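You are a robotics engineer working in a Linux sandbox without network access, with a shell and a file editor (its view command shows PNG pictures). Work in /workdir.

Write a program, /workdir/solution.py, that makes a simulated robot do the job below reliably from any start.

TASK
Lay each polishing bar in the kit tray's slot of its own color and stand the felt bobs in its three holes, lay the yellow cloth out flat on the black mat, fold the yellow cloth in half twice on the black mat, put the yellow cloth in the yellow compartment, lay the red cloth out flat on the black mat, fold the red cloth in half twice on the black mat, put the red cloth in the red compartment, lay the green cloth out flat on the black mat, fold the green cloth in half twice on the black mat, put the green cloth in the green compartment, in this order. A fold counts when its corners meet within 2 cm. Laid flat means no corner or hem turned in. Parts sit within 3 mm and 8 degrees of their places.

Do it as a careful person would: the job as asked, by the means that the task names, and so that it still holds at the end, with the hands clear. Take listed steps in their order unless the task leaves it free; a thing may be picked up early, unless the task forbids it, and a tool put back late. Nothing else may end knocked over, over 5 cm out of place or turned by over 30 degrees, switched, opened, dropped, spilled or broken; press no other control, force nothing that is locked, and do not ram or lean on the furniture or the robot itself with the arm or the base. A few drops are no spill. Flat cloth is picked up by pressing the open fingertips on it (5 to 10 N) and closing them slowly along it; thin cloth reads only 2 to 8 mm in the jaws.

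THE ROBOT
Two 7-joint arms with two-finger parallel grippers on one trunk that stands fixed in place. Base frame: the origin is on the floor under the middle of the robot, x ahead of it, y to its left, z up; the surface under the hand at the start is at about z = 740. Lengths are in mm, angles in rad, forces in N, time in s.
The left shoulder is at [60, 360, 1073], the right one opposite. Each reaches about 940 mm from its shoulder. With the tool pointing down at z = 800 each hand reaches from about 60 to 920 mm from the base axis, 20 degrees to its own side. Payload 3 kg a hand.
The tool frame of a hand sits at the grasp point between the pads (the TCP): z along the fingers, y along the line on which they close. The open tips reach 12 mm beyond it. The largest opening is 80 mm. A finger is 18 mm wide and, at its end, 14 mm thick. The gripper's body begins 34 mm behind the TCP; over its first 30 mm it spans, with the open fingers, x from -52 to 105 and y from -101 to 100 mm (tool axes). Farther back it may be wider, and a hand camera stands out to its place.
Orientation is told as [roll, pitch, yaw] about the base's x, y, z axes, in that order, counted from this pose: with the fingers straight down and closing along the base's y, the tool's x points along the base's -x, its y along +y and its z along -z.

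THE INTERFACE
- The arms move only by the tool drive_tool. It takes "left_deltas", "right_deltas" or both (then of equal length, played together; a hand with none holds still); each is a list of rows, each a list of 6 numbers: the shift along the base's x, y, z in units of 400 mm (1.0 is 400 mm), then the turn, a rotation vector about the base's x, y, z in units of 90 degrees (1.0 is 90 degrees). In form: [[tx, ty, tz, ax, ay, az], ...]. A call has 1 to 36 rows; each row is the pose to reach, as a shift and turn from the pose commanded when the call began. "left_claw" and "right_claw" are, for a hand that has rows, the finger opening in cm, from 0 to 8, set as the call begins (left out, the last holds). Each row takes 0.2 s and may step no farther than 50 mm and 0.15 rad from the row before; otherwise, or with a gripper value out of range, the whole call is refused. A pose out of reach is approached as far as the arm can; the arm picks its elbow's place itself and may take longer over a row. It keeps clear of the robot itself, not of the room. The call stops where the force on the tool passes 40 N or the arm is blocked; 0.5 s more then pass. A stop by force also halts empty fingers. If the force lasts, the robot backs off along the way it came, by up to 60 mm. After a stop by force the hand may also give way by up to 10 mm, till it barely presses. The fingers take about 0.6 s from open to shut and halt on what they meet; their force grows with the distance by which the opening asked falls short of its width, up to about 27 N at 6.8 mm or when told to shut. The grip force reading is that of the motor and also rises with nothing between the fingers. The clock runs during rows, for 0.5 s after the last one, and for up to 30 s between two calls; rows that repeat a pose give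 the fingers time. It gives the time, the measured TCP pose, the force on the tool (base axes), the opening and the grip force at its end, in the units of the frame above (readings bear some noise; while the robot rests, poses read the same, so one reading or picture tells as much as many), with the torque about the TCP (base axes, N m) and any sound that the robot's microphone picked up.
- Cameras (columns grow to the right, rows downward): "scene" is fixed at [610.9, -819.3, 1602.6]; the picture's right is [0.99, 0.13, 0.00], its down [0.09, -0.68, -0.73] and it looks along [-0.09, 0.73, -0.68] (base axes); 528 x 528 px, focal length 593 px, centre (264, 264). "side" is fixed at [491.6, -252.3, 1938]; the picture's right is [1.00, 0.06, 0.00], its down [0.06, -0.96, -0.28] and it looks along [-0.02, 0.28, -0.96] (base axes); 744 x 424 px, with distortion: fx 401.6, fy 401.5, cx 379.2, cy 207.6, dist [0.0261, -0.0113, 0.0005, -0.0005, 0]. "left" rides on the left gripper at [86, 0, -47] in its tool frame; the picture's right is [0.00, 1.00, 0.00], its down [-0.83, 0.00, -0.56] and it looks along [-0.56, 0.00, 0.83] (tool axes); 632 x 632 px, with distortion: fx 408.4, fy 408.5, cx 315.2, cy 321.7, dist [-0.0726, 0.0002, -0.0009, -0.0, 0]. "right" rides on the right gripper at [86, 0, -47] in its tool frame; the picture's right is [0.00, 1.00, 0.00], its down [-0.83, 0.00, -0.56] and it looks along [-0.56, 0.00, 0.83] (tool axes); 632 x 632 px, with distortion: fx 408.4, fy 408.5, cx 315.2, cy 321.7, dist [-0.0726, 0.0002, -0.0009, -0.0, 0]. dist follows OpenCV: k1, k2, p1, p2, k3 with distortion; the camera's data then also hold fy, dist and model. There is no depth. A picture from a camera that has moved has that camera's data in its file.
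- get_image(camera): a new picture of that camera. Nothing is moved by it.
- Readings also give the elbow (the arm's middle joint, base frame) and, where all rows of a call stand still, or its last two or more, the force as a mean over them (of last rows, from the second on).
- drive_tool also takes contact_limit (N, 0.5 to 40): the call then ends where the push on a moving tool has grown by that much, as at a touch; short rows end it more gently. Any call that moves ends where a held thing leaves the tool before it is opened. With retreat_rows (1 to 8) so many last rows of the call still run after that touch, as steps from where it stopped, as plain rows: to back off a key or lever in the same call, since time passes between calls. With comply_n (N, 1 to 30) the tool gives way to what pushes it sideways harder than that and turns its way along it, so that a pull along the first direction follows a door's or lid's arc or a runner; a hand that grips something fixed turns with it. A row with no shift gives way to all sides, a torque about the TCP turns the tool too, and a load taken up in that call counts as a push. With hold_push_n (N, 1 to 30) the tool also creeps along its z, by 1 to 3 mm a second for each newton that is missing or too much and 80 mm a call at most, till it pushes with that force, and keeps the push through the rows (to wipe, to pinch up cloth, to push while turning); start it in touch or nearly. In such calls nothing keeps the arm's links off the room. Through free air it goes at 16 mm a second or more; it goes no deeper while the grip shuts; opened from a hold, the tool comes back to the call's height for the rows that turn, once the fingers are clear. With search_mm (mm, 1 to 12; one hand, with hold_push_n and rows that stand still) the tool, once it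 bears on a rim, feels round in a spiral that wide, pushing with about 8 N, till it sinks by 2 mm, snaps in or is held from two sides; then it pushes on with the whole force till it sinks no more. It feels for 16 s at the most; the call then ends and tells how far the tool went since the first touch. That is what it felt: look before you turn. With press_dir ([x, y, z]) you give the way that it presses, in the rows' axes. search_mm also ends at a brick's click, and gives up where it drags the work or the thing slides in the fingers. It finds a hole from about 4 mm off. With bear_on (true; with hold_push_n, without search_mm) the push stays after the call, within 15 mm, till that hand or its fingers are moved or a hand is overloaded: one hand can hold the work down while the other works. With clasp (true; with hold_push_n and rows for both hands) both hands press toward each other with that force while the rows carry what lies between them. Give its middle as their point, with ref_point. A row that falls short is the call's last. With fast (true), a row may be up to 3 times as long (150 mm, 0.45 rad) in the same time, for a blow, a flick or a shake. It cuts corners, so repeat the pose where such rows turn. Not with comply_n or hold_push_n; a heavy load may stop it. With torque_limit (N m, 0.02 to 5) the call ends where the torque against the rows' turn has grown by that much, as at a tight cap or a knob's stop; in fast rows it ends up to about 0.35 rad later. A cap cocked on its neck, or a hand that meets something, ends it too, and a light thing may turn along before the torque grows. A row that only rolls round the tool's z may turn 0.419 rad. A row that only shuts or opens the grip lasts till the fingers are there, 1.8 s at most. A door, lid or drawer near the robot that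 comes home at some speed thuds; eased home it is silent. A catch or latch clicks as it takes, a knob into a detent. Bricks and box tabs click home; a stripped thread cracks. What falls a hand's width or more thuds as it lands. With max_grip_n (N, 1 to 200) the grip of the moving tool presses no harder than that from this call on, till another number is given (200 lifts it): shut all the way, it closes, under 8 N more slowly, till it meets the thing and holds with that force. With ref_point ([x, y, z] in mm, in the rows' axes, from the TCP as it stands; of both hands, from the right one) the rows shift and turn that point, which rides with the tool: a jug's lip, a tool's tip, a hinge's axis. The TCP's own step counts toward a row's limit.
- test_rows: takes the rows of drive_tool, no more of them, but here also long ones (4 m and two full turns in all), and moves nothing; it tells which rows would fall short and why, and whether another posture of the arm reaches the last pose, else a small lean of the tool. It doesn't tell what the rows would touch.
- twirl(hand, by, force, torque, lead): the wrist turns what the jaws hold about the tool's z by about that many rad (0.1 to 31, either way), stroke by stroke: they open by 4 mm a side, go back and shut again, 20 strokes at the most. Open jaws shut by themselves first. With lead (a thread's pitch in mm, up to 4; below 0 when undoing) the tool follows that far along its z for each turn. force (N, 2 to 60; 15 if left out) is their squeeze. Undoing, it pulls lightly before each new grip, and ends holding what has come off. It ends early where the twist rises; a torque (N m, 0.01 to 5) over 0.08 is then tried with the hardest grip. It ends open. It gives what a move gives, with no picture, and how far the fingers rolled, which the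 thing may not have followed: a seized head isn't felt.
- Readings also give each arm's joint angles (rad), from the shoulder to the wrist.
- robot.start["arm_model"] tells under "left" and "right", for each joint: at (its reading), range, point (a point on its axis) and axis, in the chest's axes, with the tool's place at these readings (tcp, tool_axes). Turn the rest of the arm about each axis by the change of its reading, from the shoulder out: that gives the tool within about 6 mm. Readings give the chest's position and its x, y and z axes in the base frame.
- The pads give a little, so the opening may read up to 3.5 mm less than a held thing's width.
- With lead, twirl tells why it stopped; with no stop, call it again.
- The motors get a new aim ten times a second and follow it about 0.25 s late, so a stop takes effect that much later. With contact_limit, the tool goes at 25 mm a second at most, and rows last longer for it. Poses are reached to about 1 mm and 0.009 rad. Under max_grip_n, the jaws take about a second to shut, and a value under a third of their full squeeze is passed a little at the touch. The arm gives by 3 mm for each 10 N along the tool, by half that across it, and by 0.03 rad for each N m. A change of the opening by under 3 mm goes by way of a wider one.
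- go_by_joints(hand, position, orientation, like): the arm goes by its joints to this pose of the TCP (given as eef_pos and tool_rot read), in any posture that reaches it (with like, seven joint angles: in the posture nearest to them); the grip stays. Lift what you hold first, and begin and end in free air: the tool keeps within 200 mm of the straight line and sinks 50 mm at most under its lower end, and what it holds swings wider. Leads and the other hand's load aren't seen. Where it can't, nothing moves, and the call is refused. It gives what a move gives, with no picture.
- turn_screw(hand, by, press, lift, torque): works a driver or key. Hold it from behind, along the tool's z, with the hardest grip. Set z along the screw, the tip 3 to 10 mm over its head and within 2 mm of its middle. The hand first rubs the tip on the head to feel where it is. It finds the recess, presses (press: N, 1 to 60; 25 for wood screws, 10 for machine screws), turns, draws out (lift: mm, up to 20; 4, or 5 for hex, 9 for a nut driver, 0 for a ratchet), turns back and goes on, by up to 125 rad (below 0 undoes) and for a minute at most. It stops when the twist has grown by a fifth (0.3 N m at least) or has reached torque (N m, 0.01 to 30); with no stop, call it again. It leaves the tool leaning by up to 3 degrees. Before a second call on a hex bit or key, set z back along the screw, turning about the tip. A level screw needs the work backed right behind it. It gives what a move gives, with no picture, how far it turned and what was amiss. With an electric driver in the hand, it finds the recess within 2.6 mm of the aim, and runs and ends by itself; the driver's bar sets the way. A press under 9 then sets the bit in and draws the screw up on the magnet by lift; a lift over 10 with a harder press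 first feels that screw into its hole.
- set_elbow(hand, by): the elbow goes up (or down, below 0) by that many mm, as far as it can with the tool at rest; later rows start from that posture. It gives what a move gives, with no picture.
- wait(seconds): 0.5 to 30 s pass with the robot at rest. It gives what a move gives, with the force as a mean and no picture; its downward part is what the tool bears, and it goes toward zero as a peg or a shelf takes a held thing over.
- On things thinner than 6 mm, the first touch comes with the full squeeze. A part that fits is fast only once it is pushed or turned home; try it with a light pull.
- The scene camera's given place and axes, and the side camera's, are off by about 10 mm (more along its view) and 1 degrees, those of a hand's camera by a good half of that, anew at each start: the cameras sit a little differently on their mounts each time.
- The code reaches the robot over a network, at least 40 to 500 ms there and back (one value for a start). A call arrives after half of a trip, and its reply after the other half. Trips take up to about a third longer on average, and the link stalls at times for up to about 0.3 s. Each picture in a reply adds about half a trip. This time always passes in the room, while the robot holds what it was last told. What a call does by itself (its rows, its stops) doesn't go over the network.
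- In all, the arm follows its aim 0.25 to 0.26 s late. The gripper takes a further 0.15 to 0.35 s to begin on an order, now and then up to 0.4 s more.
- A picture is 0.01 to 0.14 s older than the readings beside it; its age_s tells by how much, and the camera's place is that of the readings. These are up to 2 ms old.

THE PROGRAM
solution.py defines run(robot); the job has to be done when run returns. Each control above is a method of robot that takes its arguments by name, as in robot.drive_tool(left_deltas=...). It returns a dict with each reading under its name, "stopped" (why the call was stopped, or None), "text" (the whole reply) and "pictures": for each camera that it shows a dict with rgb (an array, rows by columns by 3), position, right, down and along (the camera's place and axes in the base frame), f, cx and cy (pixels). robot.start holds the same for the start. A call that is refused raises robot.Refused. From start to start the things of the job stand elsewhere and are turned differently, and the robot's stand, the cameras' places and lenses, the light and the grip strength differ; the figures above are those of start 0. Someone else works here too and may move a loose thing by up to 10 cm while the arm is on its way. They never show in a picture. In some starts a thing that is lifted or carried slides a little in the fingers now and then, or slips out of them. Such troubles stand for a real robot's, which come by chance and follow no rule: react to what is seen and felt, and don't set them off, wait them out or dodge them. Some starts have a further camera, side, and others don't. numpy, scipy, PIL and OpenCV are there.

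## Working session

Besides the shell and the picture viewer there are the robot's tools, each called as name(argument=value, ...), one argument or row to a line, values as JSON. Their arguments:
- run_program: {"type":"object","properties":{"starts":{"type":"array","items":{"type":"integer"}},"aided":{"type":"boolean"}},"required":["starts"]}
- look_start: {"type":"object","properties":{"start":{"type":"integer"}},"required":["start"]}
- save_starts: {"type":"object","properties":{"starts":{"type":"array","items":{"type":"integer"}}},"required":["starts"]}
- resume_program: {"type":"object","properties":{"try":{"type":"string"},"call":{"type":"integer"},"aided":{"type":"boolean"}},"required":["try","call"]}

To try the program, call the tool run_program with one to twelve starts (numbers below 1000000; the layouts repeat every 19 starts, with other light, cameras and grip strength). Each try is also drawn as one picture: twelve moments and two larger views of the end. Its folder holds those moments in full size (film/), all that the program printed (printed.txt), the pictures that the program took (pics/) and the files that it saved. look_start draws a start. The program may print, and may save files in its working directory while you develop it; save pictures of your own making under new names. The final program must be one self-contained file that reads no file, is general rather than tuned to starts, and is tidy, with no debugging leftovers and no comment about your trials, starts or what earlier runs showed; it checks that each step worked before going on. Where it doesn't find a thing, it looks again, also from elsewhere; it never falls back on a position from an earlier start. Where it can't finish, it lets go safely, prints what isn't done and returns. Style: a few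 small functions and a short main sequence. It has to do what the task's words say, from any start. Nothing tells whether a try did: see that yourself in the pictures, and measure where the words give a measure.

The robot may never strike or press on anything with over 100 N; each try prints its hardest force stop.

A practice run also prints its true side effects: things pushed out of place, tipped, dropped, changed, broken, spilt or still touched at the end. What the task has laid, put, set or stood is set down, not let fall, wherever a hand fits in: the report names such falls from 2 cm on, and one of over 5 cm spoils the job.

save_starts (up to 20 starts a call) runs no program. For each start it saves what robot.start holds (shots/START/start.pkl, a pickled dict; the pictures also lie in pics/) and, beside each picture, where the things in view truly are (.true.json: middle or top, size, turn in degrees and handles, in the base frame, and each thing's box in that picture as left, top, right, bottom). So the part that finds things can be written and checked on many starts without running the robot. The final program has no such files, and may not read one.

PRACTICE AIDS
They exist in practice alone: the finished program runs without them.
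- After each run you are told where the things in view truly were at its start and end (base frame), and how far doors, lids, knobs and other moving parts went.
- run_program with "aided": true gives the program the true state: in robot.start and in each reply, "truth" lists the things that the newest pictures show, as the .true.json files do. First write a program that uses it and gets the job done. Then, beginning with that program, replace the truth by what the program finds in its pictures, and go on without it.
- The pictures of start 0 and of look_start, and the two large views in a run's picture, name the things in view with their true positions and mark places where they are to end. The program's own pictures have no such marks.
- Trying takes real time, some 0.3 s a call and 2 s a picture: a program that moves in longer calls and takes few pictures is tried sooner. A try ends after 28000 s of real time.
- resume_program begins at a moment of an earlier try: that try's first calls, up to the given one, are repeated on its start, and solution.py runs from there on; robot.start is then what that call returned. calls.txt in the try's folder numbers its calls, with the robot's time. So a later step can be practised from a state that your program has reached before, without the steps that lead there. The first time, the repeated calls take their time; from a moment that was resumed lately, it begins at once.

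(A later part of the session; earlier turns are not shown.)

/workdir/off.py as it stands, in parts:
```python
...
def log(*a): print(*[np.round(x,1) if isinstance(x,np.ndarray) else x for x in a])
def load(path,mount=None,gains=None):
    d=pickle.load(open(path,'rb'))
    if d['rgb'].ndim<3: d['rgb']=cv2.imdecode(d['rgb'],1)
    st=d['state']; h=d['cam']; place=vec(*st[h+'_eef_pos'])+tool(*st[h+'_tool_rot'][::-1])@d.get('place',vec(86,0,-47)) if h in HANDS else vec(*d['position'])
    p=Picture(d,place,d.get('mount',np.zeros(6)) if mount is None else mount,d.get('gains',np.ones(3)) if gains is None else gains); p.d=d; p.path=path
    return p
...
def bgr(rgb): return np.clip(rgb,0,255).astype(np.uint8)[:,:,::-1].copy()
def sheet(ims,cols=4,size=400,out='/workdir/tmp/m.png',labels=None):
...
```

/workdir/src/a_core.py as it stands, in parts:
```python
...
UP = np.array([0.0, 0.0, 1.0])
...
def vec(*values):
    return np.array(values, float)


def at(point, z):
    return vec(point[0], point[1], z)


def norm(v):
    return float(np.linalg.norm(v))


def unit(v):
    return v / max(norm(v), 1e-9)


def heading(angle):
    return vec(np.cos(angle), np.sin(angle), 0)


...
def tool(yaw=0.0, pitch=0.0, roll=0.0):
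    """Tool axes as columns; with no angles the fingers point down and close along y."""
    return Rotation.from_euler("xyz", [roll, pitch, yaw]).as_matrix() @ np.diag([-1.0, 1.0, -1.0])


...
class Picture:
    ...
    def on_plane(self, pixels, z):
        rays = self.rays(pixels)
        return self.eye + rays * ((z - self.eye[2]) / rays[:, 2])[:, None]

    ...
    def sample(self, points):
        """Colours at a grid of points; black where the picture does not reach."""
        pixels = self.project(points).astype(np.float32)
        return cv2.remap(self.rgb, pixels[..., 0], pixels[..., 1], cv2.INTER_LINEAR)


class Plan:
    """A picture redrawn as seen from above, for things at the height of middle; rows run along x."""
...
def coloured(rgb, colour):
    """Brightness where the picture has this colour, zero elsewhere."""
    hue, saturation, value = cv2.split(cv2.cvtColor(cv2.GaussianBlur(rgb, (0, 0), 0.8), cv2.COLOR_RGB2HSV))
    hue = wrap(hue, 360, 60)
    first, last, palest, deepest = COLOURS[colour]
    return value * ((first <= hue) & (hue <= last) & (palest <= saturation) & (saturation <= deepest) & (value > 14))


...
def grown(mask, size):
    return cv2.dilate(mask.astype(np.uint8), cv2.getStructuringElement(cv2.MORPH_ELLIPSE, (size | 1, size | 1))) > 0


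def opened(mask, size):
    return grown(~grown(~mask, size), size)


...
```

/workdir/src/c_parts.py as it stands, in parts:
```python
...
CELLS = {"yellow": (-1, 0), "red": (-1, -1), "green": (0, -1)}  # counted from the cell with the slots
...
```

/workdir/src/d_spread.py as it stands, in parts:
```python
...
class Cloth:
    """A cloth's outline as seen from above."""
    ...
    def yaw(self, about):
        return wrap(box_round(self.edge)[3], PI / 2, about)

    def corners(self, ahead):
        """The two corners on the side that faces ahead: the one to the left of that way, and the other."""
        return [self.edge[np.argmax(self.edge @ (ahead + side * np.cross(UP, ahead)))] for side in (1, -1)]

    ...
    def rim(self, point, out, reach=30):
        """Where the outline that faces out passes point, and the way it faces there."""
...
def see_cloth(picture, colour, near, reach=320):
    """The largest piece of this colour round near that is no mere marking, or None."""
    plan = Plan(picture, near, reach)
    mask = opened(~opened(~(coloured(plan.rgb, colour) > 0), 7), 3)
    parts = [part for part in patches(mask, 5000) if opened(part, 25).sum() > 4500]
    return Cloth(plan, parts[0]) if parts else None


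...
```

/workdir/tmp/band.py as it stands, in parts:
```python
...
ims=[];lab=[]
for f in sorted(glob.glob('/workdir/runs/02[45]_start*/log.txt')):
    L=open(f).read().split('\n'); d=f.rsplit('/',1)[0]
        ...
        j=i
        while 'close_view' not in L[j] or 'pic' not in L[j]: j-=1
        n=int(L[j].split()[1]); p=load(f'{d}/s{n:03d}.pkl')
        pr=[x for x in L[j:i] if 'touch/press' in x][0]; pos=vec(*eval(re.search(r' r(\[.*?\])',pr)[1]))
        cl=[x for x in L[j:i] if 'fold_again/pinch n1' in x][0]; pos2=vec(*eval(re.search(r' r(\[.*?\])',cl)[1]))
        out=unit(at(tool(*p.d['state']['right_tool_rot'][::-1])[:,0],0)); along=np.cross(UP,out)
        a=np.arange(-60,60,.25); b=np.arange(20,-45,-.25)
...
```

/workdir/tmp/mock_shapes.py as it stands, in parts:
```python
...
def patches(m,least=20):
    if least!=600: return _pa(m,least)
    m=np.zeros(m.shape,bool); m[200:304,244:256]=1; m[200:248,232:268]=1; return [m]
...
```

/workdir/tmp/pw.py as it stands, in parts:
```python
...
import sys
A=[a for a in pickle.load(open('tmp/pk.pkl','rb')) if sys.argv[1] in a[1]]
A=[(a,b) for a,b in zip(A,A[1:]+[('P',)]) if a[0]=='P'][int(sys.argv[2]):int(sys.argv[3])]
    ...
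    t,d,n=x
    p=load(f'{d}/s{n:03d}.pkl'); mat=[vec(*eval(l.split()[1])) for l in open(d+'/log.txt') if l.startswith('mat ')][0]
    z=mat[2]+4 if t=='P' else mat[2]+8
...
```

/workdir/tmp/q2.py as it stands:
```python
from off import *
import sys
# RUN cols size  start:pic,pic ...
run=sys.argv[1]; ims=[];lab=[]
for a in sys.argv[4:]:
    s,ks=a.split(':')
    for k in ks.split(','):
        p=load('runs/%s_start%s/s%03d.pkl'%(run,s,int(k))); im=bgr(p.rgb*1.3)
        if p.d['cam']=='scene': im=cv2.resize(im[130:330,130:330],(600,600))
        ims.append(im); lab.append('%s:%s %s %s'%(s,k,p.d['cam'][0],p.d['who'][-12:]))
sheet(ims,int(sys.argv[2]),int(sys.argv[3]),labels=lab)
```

View /workdir/tmp/m.png

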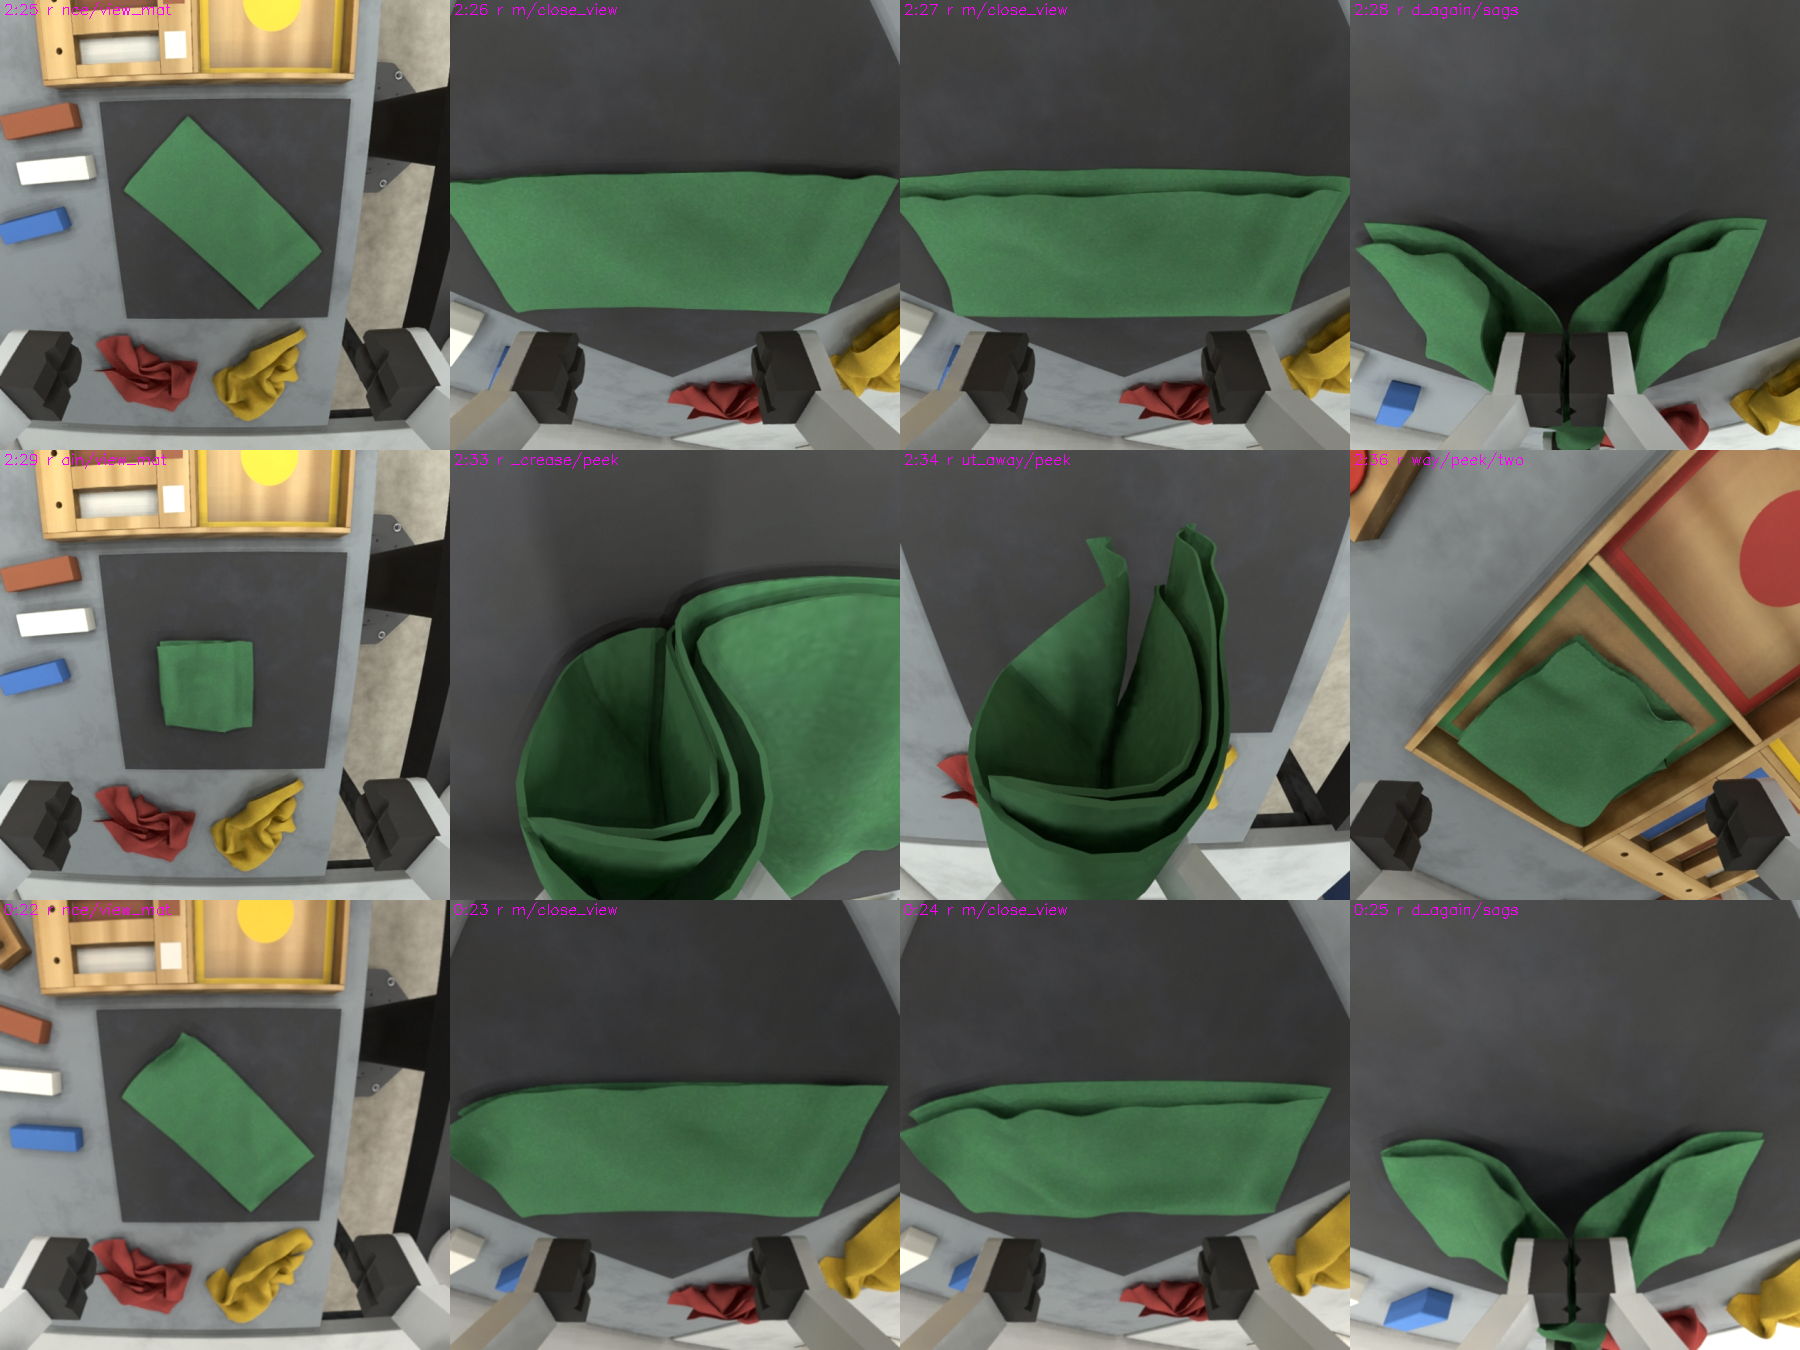

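```bash
cd /workdir && for a in 0:54 4:56 17:64 2:57 8:60; do s=${a%:*}; n=${a#*:}; grep -B11 -A9 "pic $n " runs/025_start$s/log.txt | cut -c1-150 | sed 's/put_away.//'; echo; done; grep -l -i "tent\|straddle" exp/*.py old/*/*.py 2>/dev/null | head
```

```text
LEVER 2.60 19.00 756.70
t594 clamp_crease n4 r[557.8,141.6,756.6] F[-2,-1,10] w41.8 g0 T[1,7] 
LEVER 2.04 1.00 756.60
t595 clamp_crease n2 r[555.9,141.6,756.5] F[2,1,7] w36.2 g0 T[3,-1] 
t597 clamp_crease n2 r[552.5,140.9,756.7] F[1,1,9] w30.0 g0 T[-10,-2] 
t598 clamp_crease n2 r[550.0,140.8,756.7] F[1,0,12] w21.9 g3 T[-8,-4] 
t600 clamp_crease n2 r[546.5,140.8,756.6] F[3,1,10] w20.8 g0 T[2,-6] 
t601 clamp_crease n2 r[543.5,140.3,757.0] F[7,1,10] w13.9 g6 T[4,-7] 
t603 clamp_crease n2 r[541.0,140.7,757.1] F[5,0,10] w11.9 g20 T[23,0] 
t604 clamp_crease n1 r[541.1,140.7,757.1] F[4,-2,9] w11.9 g20 T[19,4] 
t604 clamp_crease n1 r[541.1,140.8,757.1] F[5,-3,11] w11.9 g20 
  pic 54 right clamp_crease/peek
CLAMP 11.90
t606 clamp_crease/lift n2 r[535.6,140.9,774.4] F[0,0,0] w11.5 g19 
t608 n12 r[495.5,141.6,921.3] F[0,0,0] w11.5 g19 
HANGW 11.50
  pic 55 right peek
t614 n24 r[367.9,-290.3,919.7] F[-1,0,0] w11.5 g19 
t618 n18 r[463.6,-288.8,770.3] F[0,0,-1] w11.5 g19 
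t619 let_go n1 r[463.6,-288.4,770.4] F[0,0,0] w39.6 g0 
t621 let_go n6 r[476.8,-288.1,859.0] F[0,0,0] w39.6 g0 

t656 clamp_crease/touch n2 r[550.6,152.4,757.7] F[0,0,0] w53.7 g0 
t658 clamp_crease/touch/press n3 r[550.8,152.4,756.6] F[-5,-4,12] w53.3 g0 T[6,8] 
LEVER 2.60 6.00 756.60
t659 clamp_crease n2 r[549.8,152.4,756.7] F[3,0,7] w47.1 g1 T[16,1] 
t661 clamp_crease n3 r[543.9,152.8,756.8] F[2,-2,11] w39.1 g2 T[25,0] 
t662 clamp_crease n2 r[541.0,152.6,756.8] F[5,-2,11] w30.9 g3 T[29,3] 
t663 clamp_crease n3 r[539.8,152.6,757.4] F[0,0,1] w21.0 g1 T[1,3] stopped in row 2 (right hand): the held thing left the tool; the commanded
t666 clamp_crease n4 r[535.1,152.0,757.2] F[1,0,3] w15.8 g0 T[2,-1] stopped in row 4 (right hand): the held thing left the tool; the commande
t668 clamp_crease n3 r[532.1,152.1,757.6] F[7,-2,8] w13.3 g13 T[27,7] 
t669 clamp_crease n2 r[528.3,152.4,757.7] F[7,-3,8] w12.5 g22 T[25,5] 
t670 clamp_crease n1 r[528.3,152.4,757.7] F[8,-3,8] w12.5 g21 
  pic 56 right clamp_crease/peek
CLAMP 12.50
t671 clamp_crease/lift n2 r[523.2,153.4,777.1] F[0,-1,0] w2.5 g13 
t674 n11 r[484.4,152.7,911.5] F[0,0,0] w2.5 g13 
HANGW 2.50
  pic 57 right peek
t678 n18 r[365.9,-122.2,909.8] F[0,0,0] w2.5 g13 
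t682 n17 r[452.8,-121.5,770.6] F[-1,0,2] w2.6 g13 
t683 let_go n1 r[453.2,-121.6,769.4] F[0,0,0] w39.8 g0 
t685 let_go n6 r[464.8,-123.1,859.5] F[-1,0,0] w39.8 g0 

t766 clamp_crease/touch n3 r[604.7,201.2,757.8] F[-1,0,-1] w42.1 g0 
t768 clamp_crease/touch/press n3 r[604.8,201.4,756.5] F[-3,-5,11] w42.1 g0 T[3,2] 
LEVER 2.60 3.00 756.50
t769 clamp_crease n2 r[604.7,202.0,756.9] F[2,-5,10] w36.6 g2 T[7,6] 
t770 clamp_crease n3 r[601.7,203.5,756.8] F[6,-4,8] w30.9 g3 T[29,12] 
t771 clamp_crease n3 r[598.0,204.6,757.7] F[0,0,1] w21.1 g0 T[-4,0] stopped in row 3 (right hand): the held thing left the tool; the commande
t773 clamp_crease n2 r[594.2,203.7,757.0] F[0,0,10] w17.1 g0 T[14,2] 
t774 clamp_crease n2 r[593.5,203.4,757.0] F[6,2,8] w14.1 g7 T[22,0] 
t776 clamp_crease n3 r[588.4,203.2,757.5] F[7,-1,9] w11.9 g20 T[15,3] 
t777 clamp_crease n1 r[588.3,203.3,757.7] F[6,-2,11] w11.4 g19 T[16,-3] 
t778 clamp_crease n1 r[588.3,203.3,757.7] F[6,-2,11] w11.4 g19 
  pic 64 right clamp_crease/peek
CLAMP 11.40
t779 clamp_crease/lift n2 r[582.8,201.4,775.8] F[0,1,0] w8.2 g21 
t782 n12 r[543.1,203.0,919.0] F[0,0,0] w8.3 g20 
HANGW 8.30
  pic 65 right peek
t788 n24 r[586.5,-237.4,921.9] F[0,0,0] w8.3 g21 
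t792 n18 r[679.1,-238.5,771.0] F[1,0,0] w8.7 g21 
t794 let_go n1 r[679.0,-238.5,770.9] F[0,0,-1] w40.6 g0 
t796 let_go n6 r[692.4,-237.7,862.4] F[0,0,-1] w40.5 g0 

t627 clamp_crease/touch n3 r[556.2,148.1,758.9] F[0,0,1] w42.2 g0 
t628 clamp_crease/touch/press n3 r[556.6,148.5,756.7] F[-2,-3,10] w41.9 g0 T[6,9] 
LEVER 2.60 6.00 756.70
t630 clamp_crease n2 r[555.2,149.5,756.8] F[1,-1,10] w36.3 g1 T[23,6] 
t632 clamp_crease n2 r[551.0,148.5,756.7] F[2,-2,10] w28.6 g1 T[8,-2] 
t633 clamp_crease n2 r[549.4,148.2,756.9] F[2,0,10] w23.2 g2 T[21,1] 
t635 clamp_crease n2 r[545.5,148.0,757.4] F[4,-2,11] w17.2 g2 T[26,7] 
t636 clamp_crease n2 r[542.7,149.0,757.3] F[0,-1,2] w11.8 g0 T[-5,-2] stopped in row 2 (right hand): the held thing left the tool; the comman
t638 clamp_crease n2 r[542.6,148.8,757.1] F[2,-1,8] w6.3 g4 T[11,7] 
t639 clamp_crease n2 r[541.6,148.3,757.0] F[6,-1,10] w3.0 g42 T[13,4] 
t640 clamp_crease n1 r[541.6,148.3,757.0] F[5,-2,9] w3.0 g42 
  pic 57 right clamp_crease/peek
CLAMP 3.00
t641 clamp_crease/lift n2 r[537.4,147.9,775.9] F[0,0,0] w3.0 g42 
t644 n12 r[496.7,148.8,920.8] F[0,0,0] w3.0 g42 
HANGW 3.00
  pic 58 right peek
t650 n25 r[366.4,-288.3,921.0] F[-1,0,-1] w3.0 g41 
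t654 n18 r[464.7,-288.1,771.7] F[-1,0,0] w3.0 g42 
t655 let_go n1 r[464.7,-288.2,771.7] F[0,0,1] w39.8 g0 
t658 let_go n6 r[477.5,-286.8,861.5] F[0,0,0] w39.8 g0 

t734 clamp_crease/touch n2 r[558.6,148.4,757.8] F[0,0,0] w41.7 g0 
t735 clamp_crease/touch/press n3 r[559.3,148.7,756.4] F[-2,-3,11] w41.6 g0 T[2,-2] 
LEVER 2.60 2.00 756.40
t737 clamp_crease n2 r[558.2,148.6,756.8] F[4,0,8] w36.0 g1 T[6,4] 
t738 clamp_crease n3 r[555.2,148.0,757.0] F[6,0,8] w29.6 g2 T[25,-1] 
t740 clamp_crease n2 r[550.0,147.4,757.2] F[9,1,8] w24.8 g3 T[34,3] 
t741 clamp_crease n2 r[546.5,147.2,757.3] F[-1,0,1] w18.2 g0 T[-3,0] stopped in row 2 (right hand): the held thing left the tool; the command
t743 clamp_crease n1 r[544.8,148.4,757.2] F[-3,-3,8] w13.6 g0 T[10,8] 
t744 clamp_crease n2 r[544.8,148.6,757.2] F[6,0,8] w6.3 g4 T[13,4] 
t745 clamp_crease n2 r[543.6,148.0,756.9] F[6,0,8] w6.4 g5 T[19,8] 
t746 clamp_crease n1 r[543.6,148.0,756.9] F[8,0,8] w6.4 g4 
  pic 60 right clamp_crease/peek
CLAMP 6.40
t748 clamp_crease/lift n2 r[538.4,147.9,775.3] F[0,0,0] w2.2 g23 
t752 n12 r[498.3,146.7,920.4] F[1,-1,0] w2.2 g23 
HANGW 2.20
  pic 61 right peek
t758 n24 r[534.0,-288.0,921.4] F[0,-1,1] w2.2 g23 
t762 n18 r[631.4,-288.1,770.3] F[1,0,2] w2.6 g23 
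t764 let_go n1 r[631.0,-288.2,770.1] F[0,0,0] w39.5 g0 
t766 let_go n6 r[643.5,-287.1,859.4] F[0,0,0] w39.5 g0 
```

```bash
cd /workdir && mkdir -p old/v25 && cp src/*.py old/v25/ && cat > tmp/band2.py <<'E'
from off import *
import re,sys
def steps(picture, rim, out, along, deepest):
    """For places along a rim, how far inside it the cloth's top drops most sharply into shade, and how sharply."""
    inset = np.arange(-deepest, 3, 0.25)
    grey = picture.sample(rim + along[:, None, None] * np.cross(UP, out) + inset[:, None] * out).max(axis=2)
    drop = -gaussian_filter1d(gaussian_filter1d(np.log(grey + 5), 3, axis=0), 2.5, axis=1, order=1) * 4
    return grey, drop[:, inset < -2.5], -inset
ims=[];lab=[]
for f in sorted(glob.glob('/workdir/runs/02[45]_start*/log.txt')):
    L=open(f).read().split('\n'); d=f.rsplit('/',1)[0]
    mat=[vec(*eval(l.split()[1])) for l in L if l.startswith('mat ')][0]
    for i,l in enumerate(L):
        if not l.startswith('UNDER'): continue
        j=i
        while 'close_view' not in L[j] or 'pic' not in L[j]: j-=1
        n=int(L[j].split()[1]); p=load(f'{d}/s{n:03d}.pkl')
        pr=[x for x in L[j:i] if 'touch/press' in x][0]; pos=vec(*eval(re.search(r' r(\[.*?\])',pr)[1]))
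        out=unit(at(tool(*p.d['state']['right_tool_rot'][::-1])[:,0],0))
        hem=at(pos,mat[2]+.7)
        cs=[c for c in (see_cloth(p,col,hem,80) for col in CELLS) if c]; c=min(cs,key=lambda c:norm(c.middle-hem))
        hem,o2=c.rim(hem,out,36)
        g,drop,ins=steps(p,hem,o2,np.arange(-38,38,.5),36)
        best=ins[drop.argmax(axis=1)]; st=drop.max(axis=1)
        im=np.clip(g*(235/np.percentile(g,99)),0,255).astype(np.uint8).T; im=cv2.resize(im,(304,156)); im=np.dstack([im]*3)
        for k in range(0,len(best),4): cv2.circle(im,(2*k,int(drop[k].argmax())),1,(0,0,255) if st[k]>.03 else (255,0,0),-1)
        t='%s:%d U%s b%.1f/%.1f s%.2f f%.0f'%(d[-11:].replace('start','').strip('/')[2:],n,l[6:],np.percentile(best,20),np.median(best),np.median(st),9-(pos-hem)@out)
        cv2.putText(im,t,(2,14),0,.45,(0,0,255) if float(l[6:])>.66 else (255,0,0),1); ims.append(im)
while len(ims)%6: ims.append(ims[0]*0)
cv2.imwrite('tmp/m.png',np.vstack([np.hstack(ims[i:i+6]) for i in range(0,len(ims),6)]))
E
./py tmp/band2.py
```

```text
(no output)
```

View /workdir/tmp/m.png

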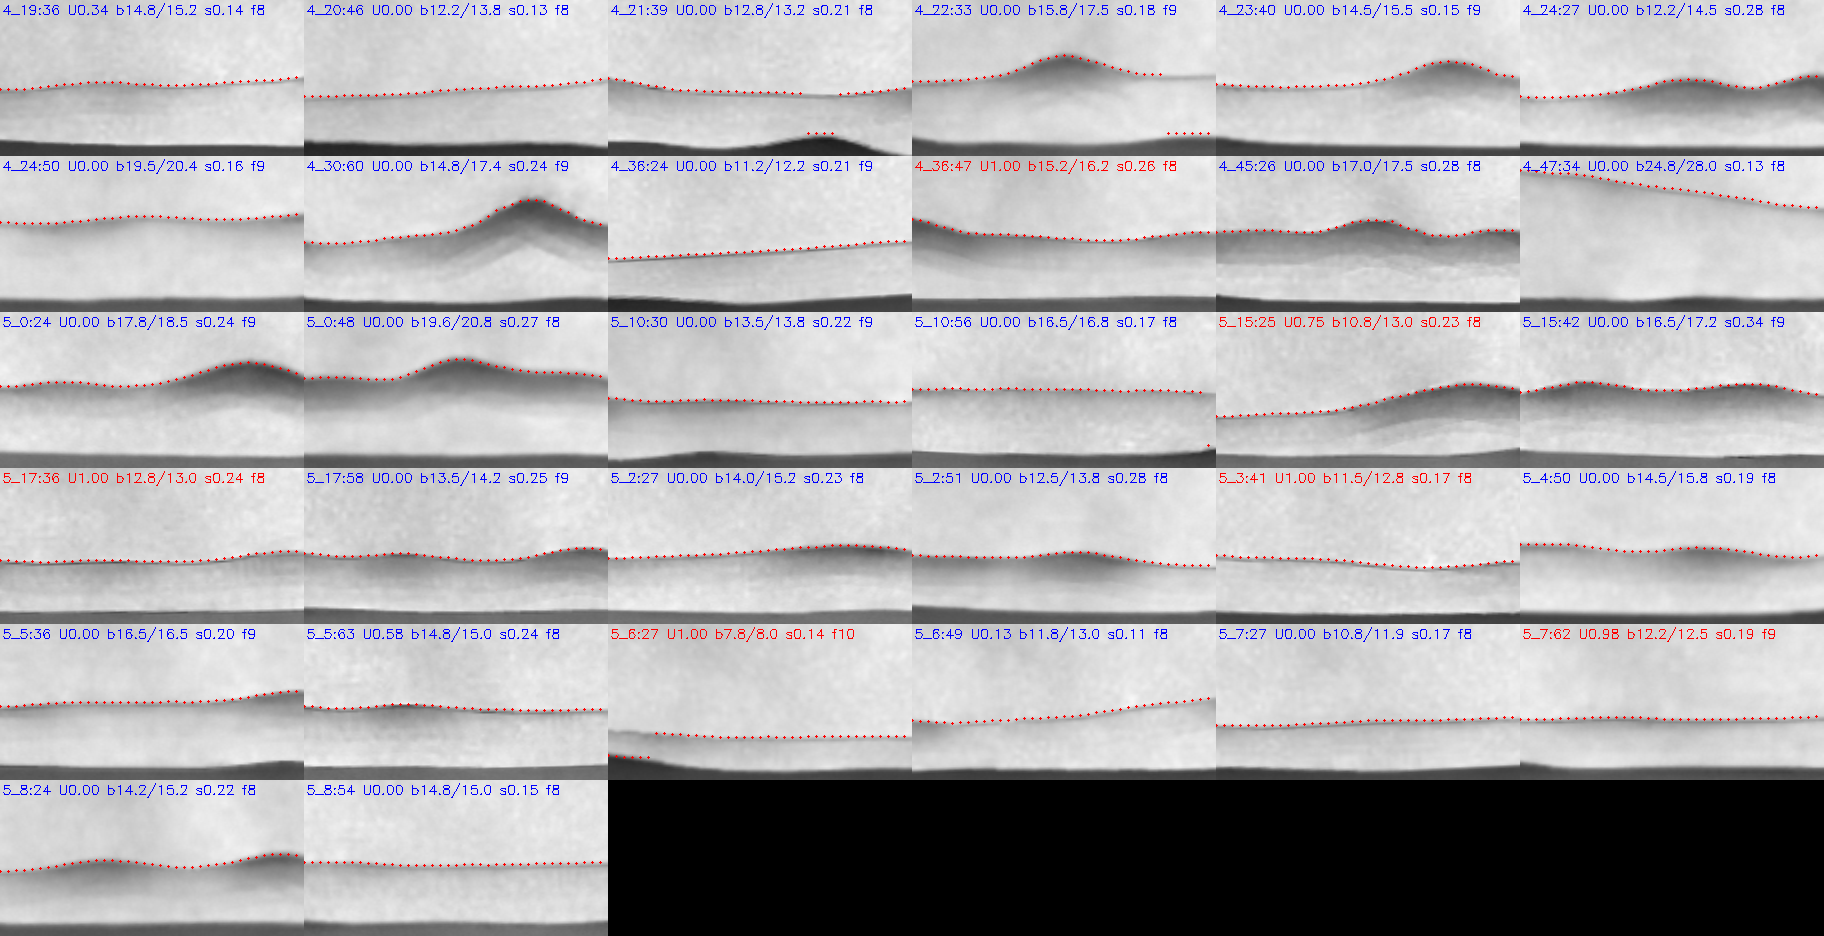

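```bash
cd /workdir && cat > tmp/neat.py <<'E'
from off import *
import sys
def hem_insets(picture, rim, out, places):
    inset = np.arange(40, 3.5, -0.25)
    light = np.log(5 + picture.sample(rim + places[:, None, None] * np.cross(UP, out) - inset[:, None] * out).max(axis=2))
    drop = -4 * gaussian_filter1d(gaussian_filter1d(light, 3, axis=0), 2.5, axis=1, order=1)
    broad = -4 * gaussian_filter1d(gaussian_filter1d(light, 3, axis=0), 12, axis=1, order=1)
    edge = drop-np.maximum(broad,0) > TH
    return np.where(edge.any(axis=1), inset[edge.argmax(axis=1)]-.5, 0)
TH=.035
A=[a for a in pickle.load(open('tmp/pk.pkl','rb')) if sys.argv[1] in a[1]][int(sys.argv[2]):int(sys.argv[3])]
ims=[];lab=[]
def nm(im): return np.clip(im*(235/np.percentile(im,99)),0,255).astype(np.uint8)
for t,d,n in A:
    p=load(f'{d}/s{n:03d}.pkl'); mat=[vec(*eval(l.split()[1])) for l in open(d+'/log.txt') if l.startswith('mat ')][0]
    z=mat[2]+3 if t=='P' else mat[2]+7
    near=mat if t=='P' else p.on_plane([[316,322]],z)[0]
    cs=[(c,col) for c,col in ((see_cloth(p,col,at(near,z),95 if t=='S' else 150),col) for col in CELLS) if c]
    if not cs: continue
    c,col=min(cs,key=lambda c:norm(c[0].middle-near)); mid=c.middle
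    plan=Plan(p,mid,100); m0=coloured(plan.rgb,col)>0; mask=patches(opened(m0,21))[0]; top=Cloth(plan,m0&grown(mask,9))
    L=np.log(5+plan.rgb.max(axis=2)); w=(~grown(~mask,17)).astype(np.float32)
    bl=lambda s: cv2.GaussianBlur(L*w,(0,0),s)/np.maximum(cv2.GaussianBlur(w,(0,0),s),1e-3)
    rough=np.abs(bl(2)-bl(12))[w>0]
    q=load(f'{d}/s{n+1:03d}.pkl'); plan=Plan(q,mid,100); m0=coloured(plan.rgb,col)>0; cl=Cloth(plan,m0&grown(patches(opened(m0,21))[0],9))
    P=Plan(q,mid,90,.4); im=nm(bgr(P.rgb)); res=[]
    ahead=heading(top.yaw(0)); corner=cl.corners(-ahead)[0]
    for out,s in ((-ahead,-1),(-np.cross(UP,ahead),1)):
        try: rim,o=cl.rim(corner+s*35*np.cross(UP,out),out,25)
        except Trouble: res.append(99); continue
        pl=np.arange(-17,17,.5); ins=hem_insets(q,rim,o,pl); res.append(np.median(ins))
        for a,b in zip(pl[::3],ins[::3]):
            x=(rim+a*np.cross(UP,o)-b*o-P.corner)/.4; cv2.circle(im,(int(x[1]),int(x[0])),1,(255,0,0),-1)
    im=im[::-1,::-1].copy()
    ext=[np.ptp(top.edge@v) for v in (ahead,np.cross(UP,ahead))]
    cv2.putText(im,'%.0f,%.0f L%.0fx%.0f r%.0f/%.0f'%(*res,*ext,1000*rough.std(),1000*np.percentile(rough,98)),(5,440),0,.8,(255,255,255),2)
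    ims.append(im); lab.append('%s %s:%d'%(t,d[-11:].replace('start','').strip('/'),n))
sheet(ims,6,310,labels=lab)
E
./py tmp/neat.py 025 0 30
```

```text
(no output)
```

View /workdir/tmp/m.png

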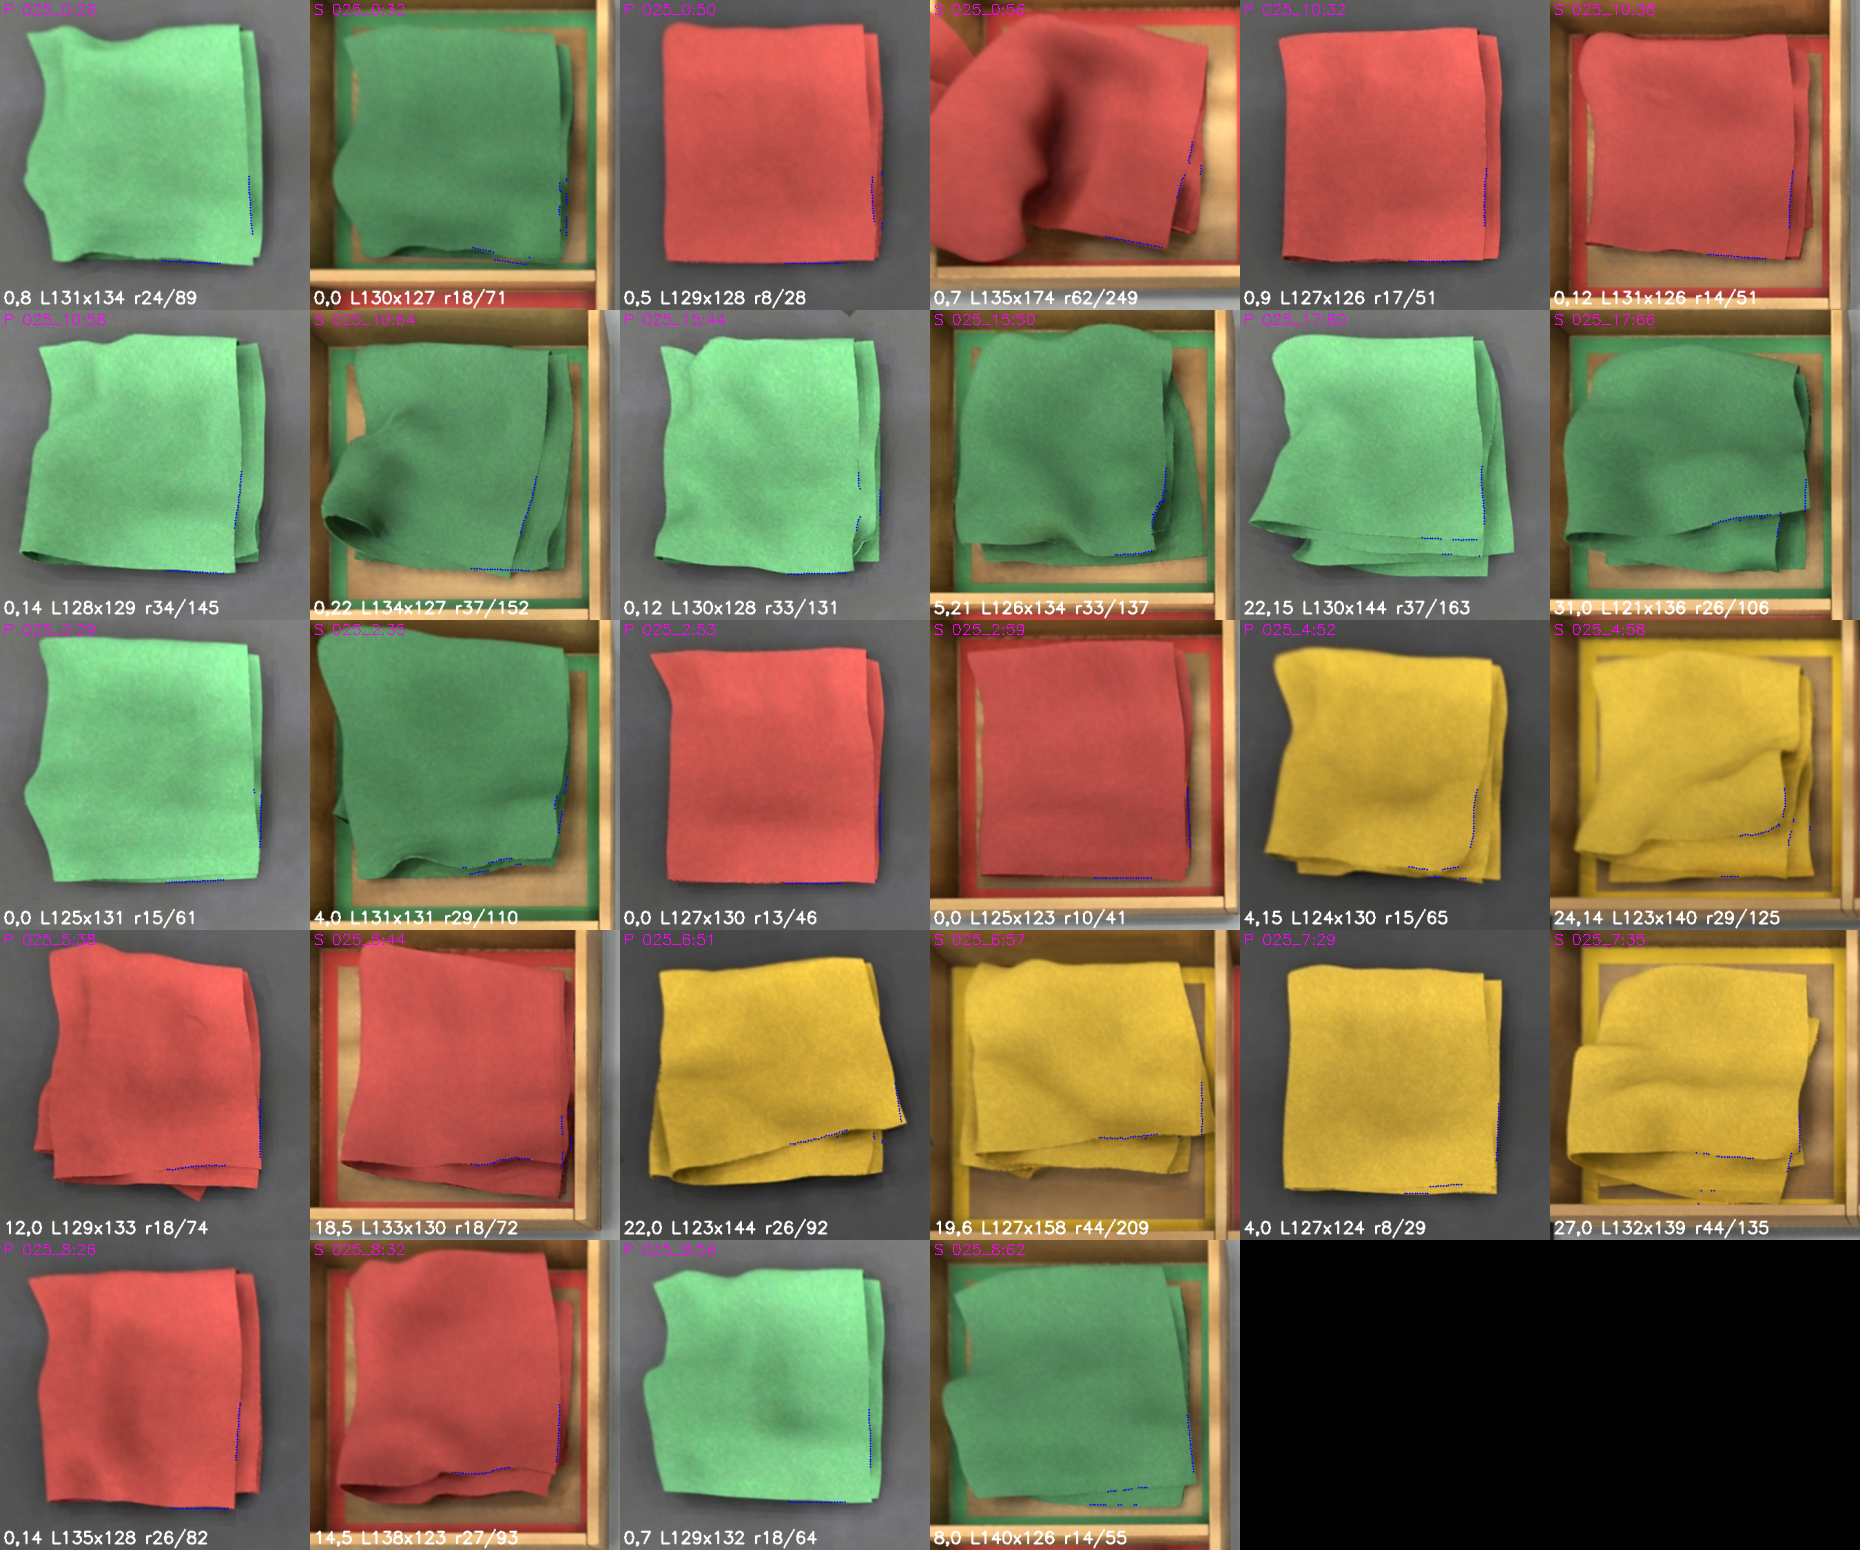

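```bash
cd /workdir && ./py tmp/q2.py 025 3 600 0:54,55,56,57,58 17:65
```

```text
(no output)
```

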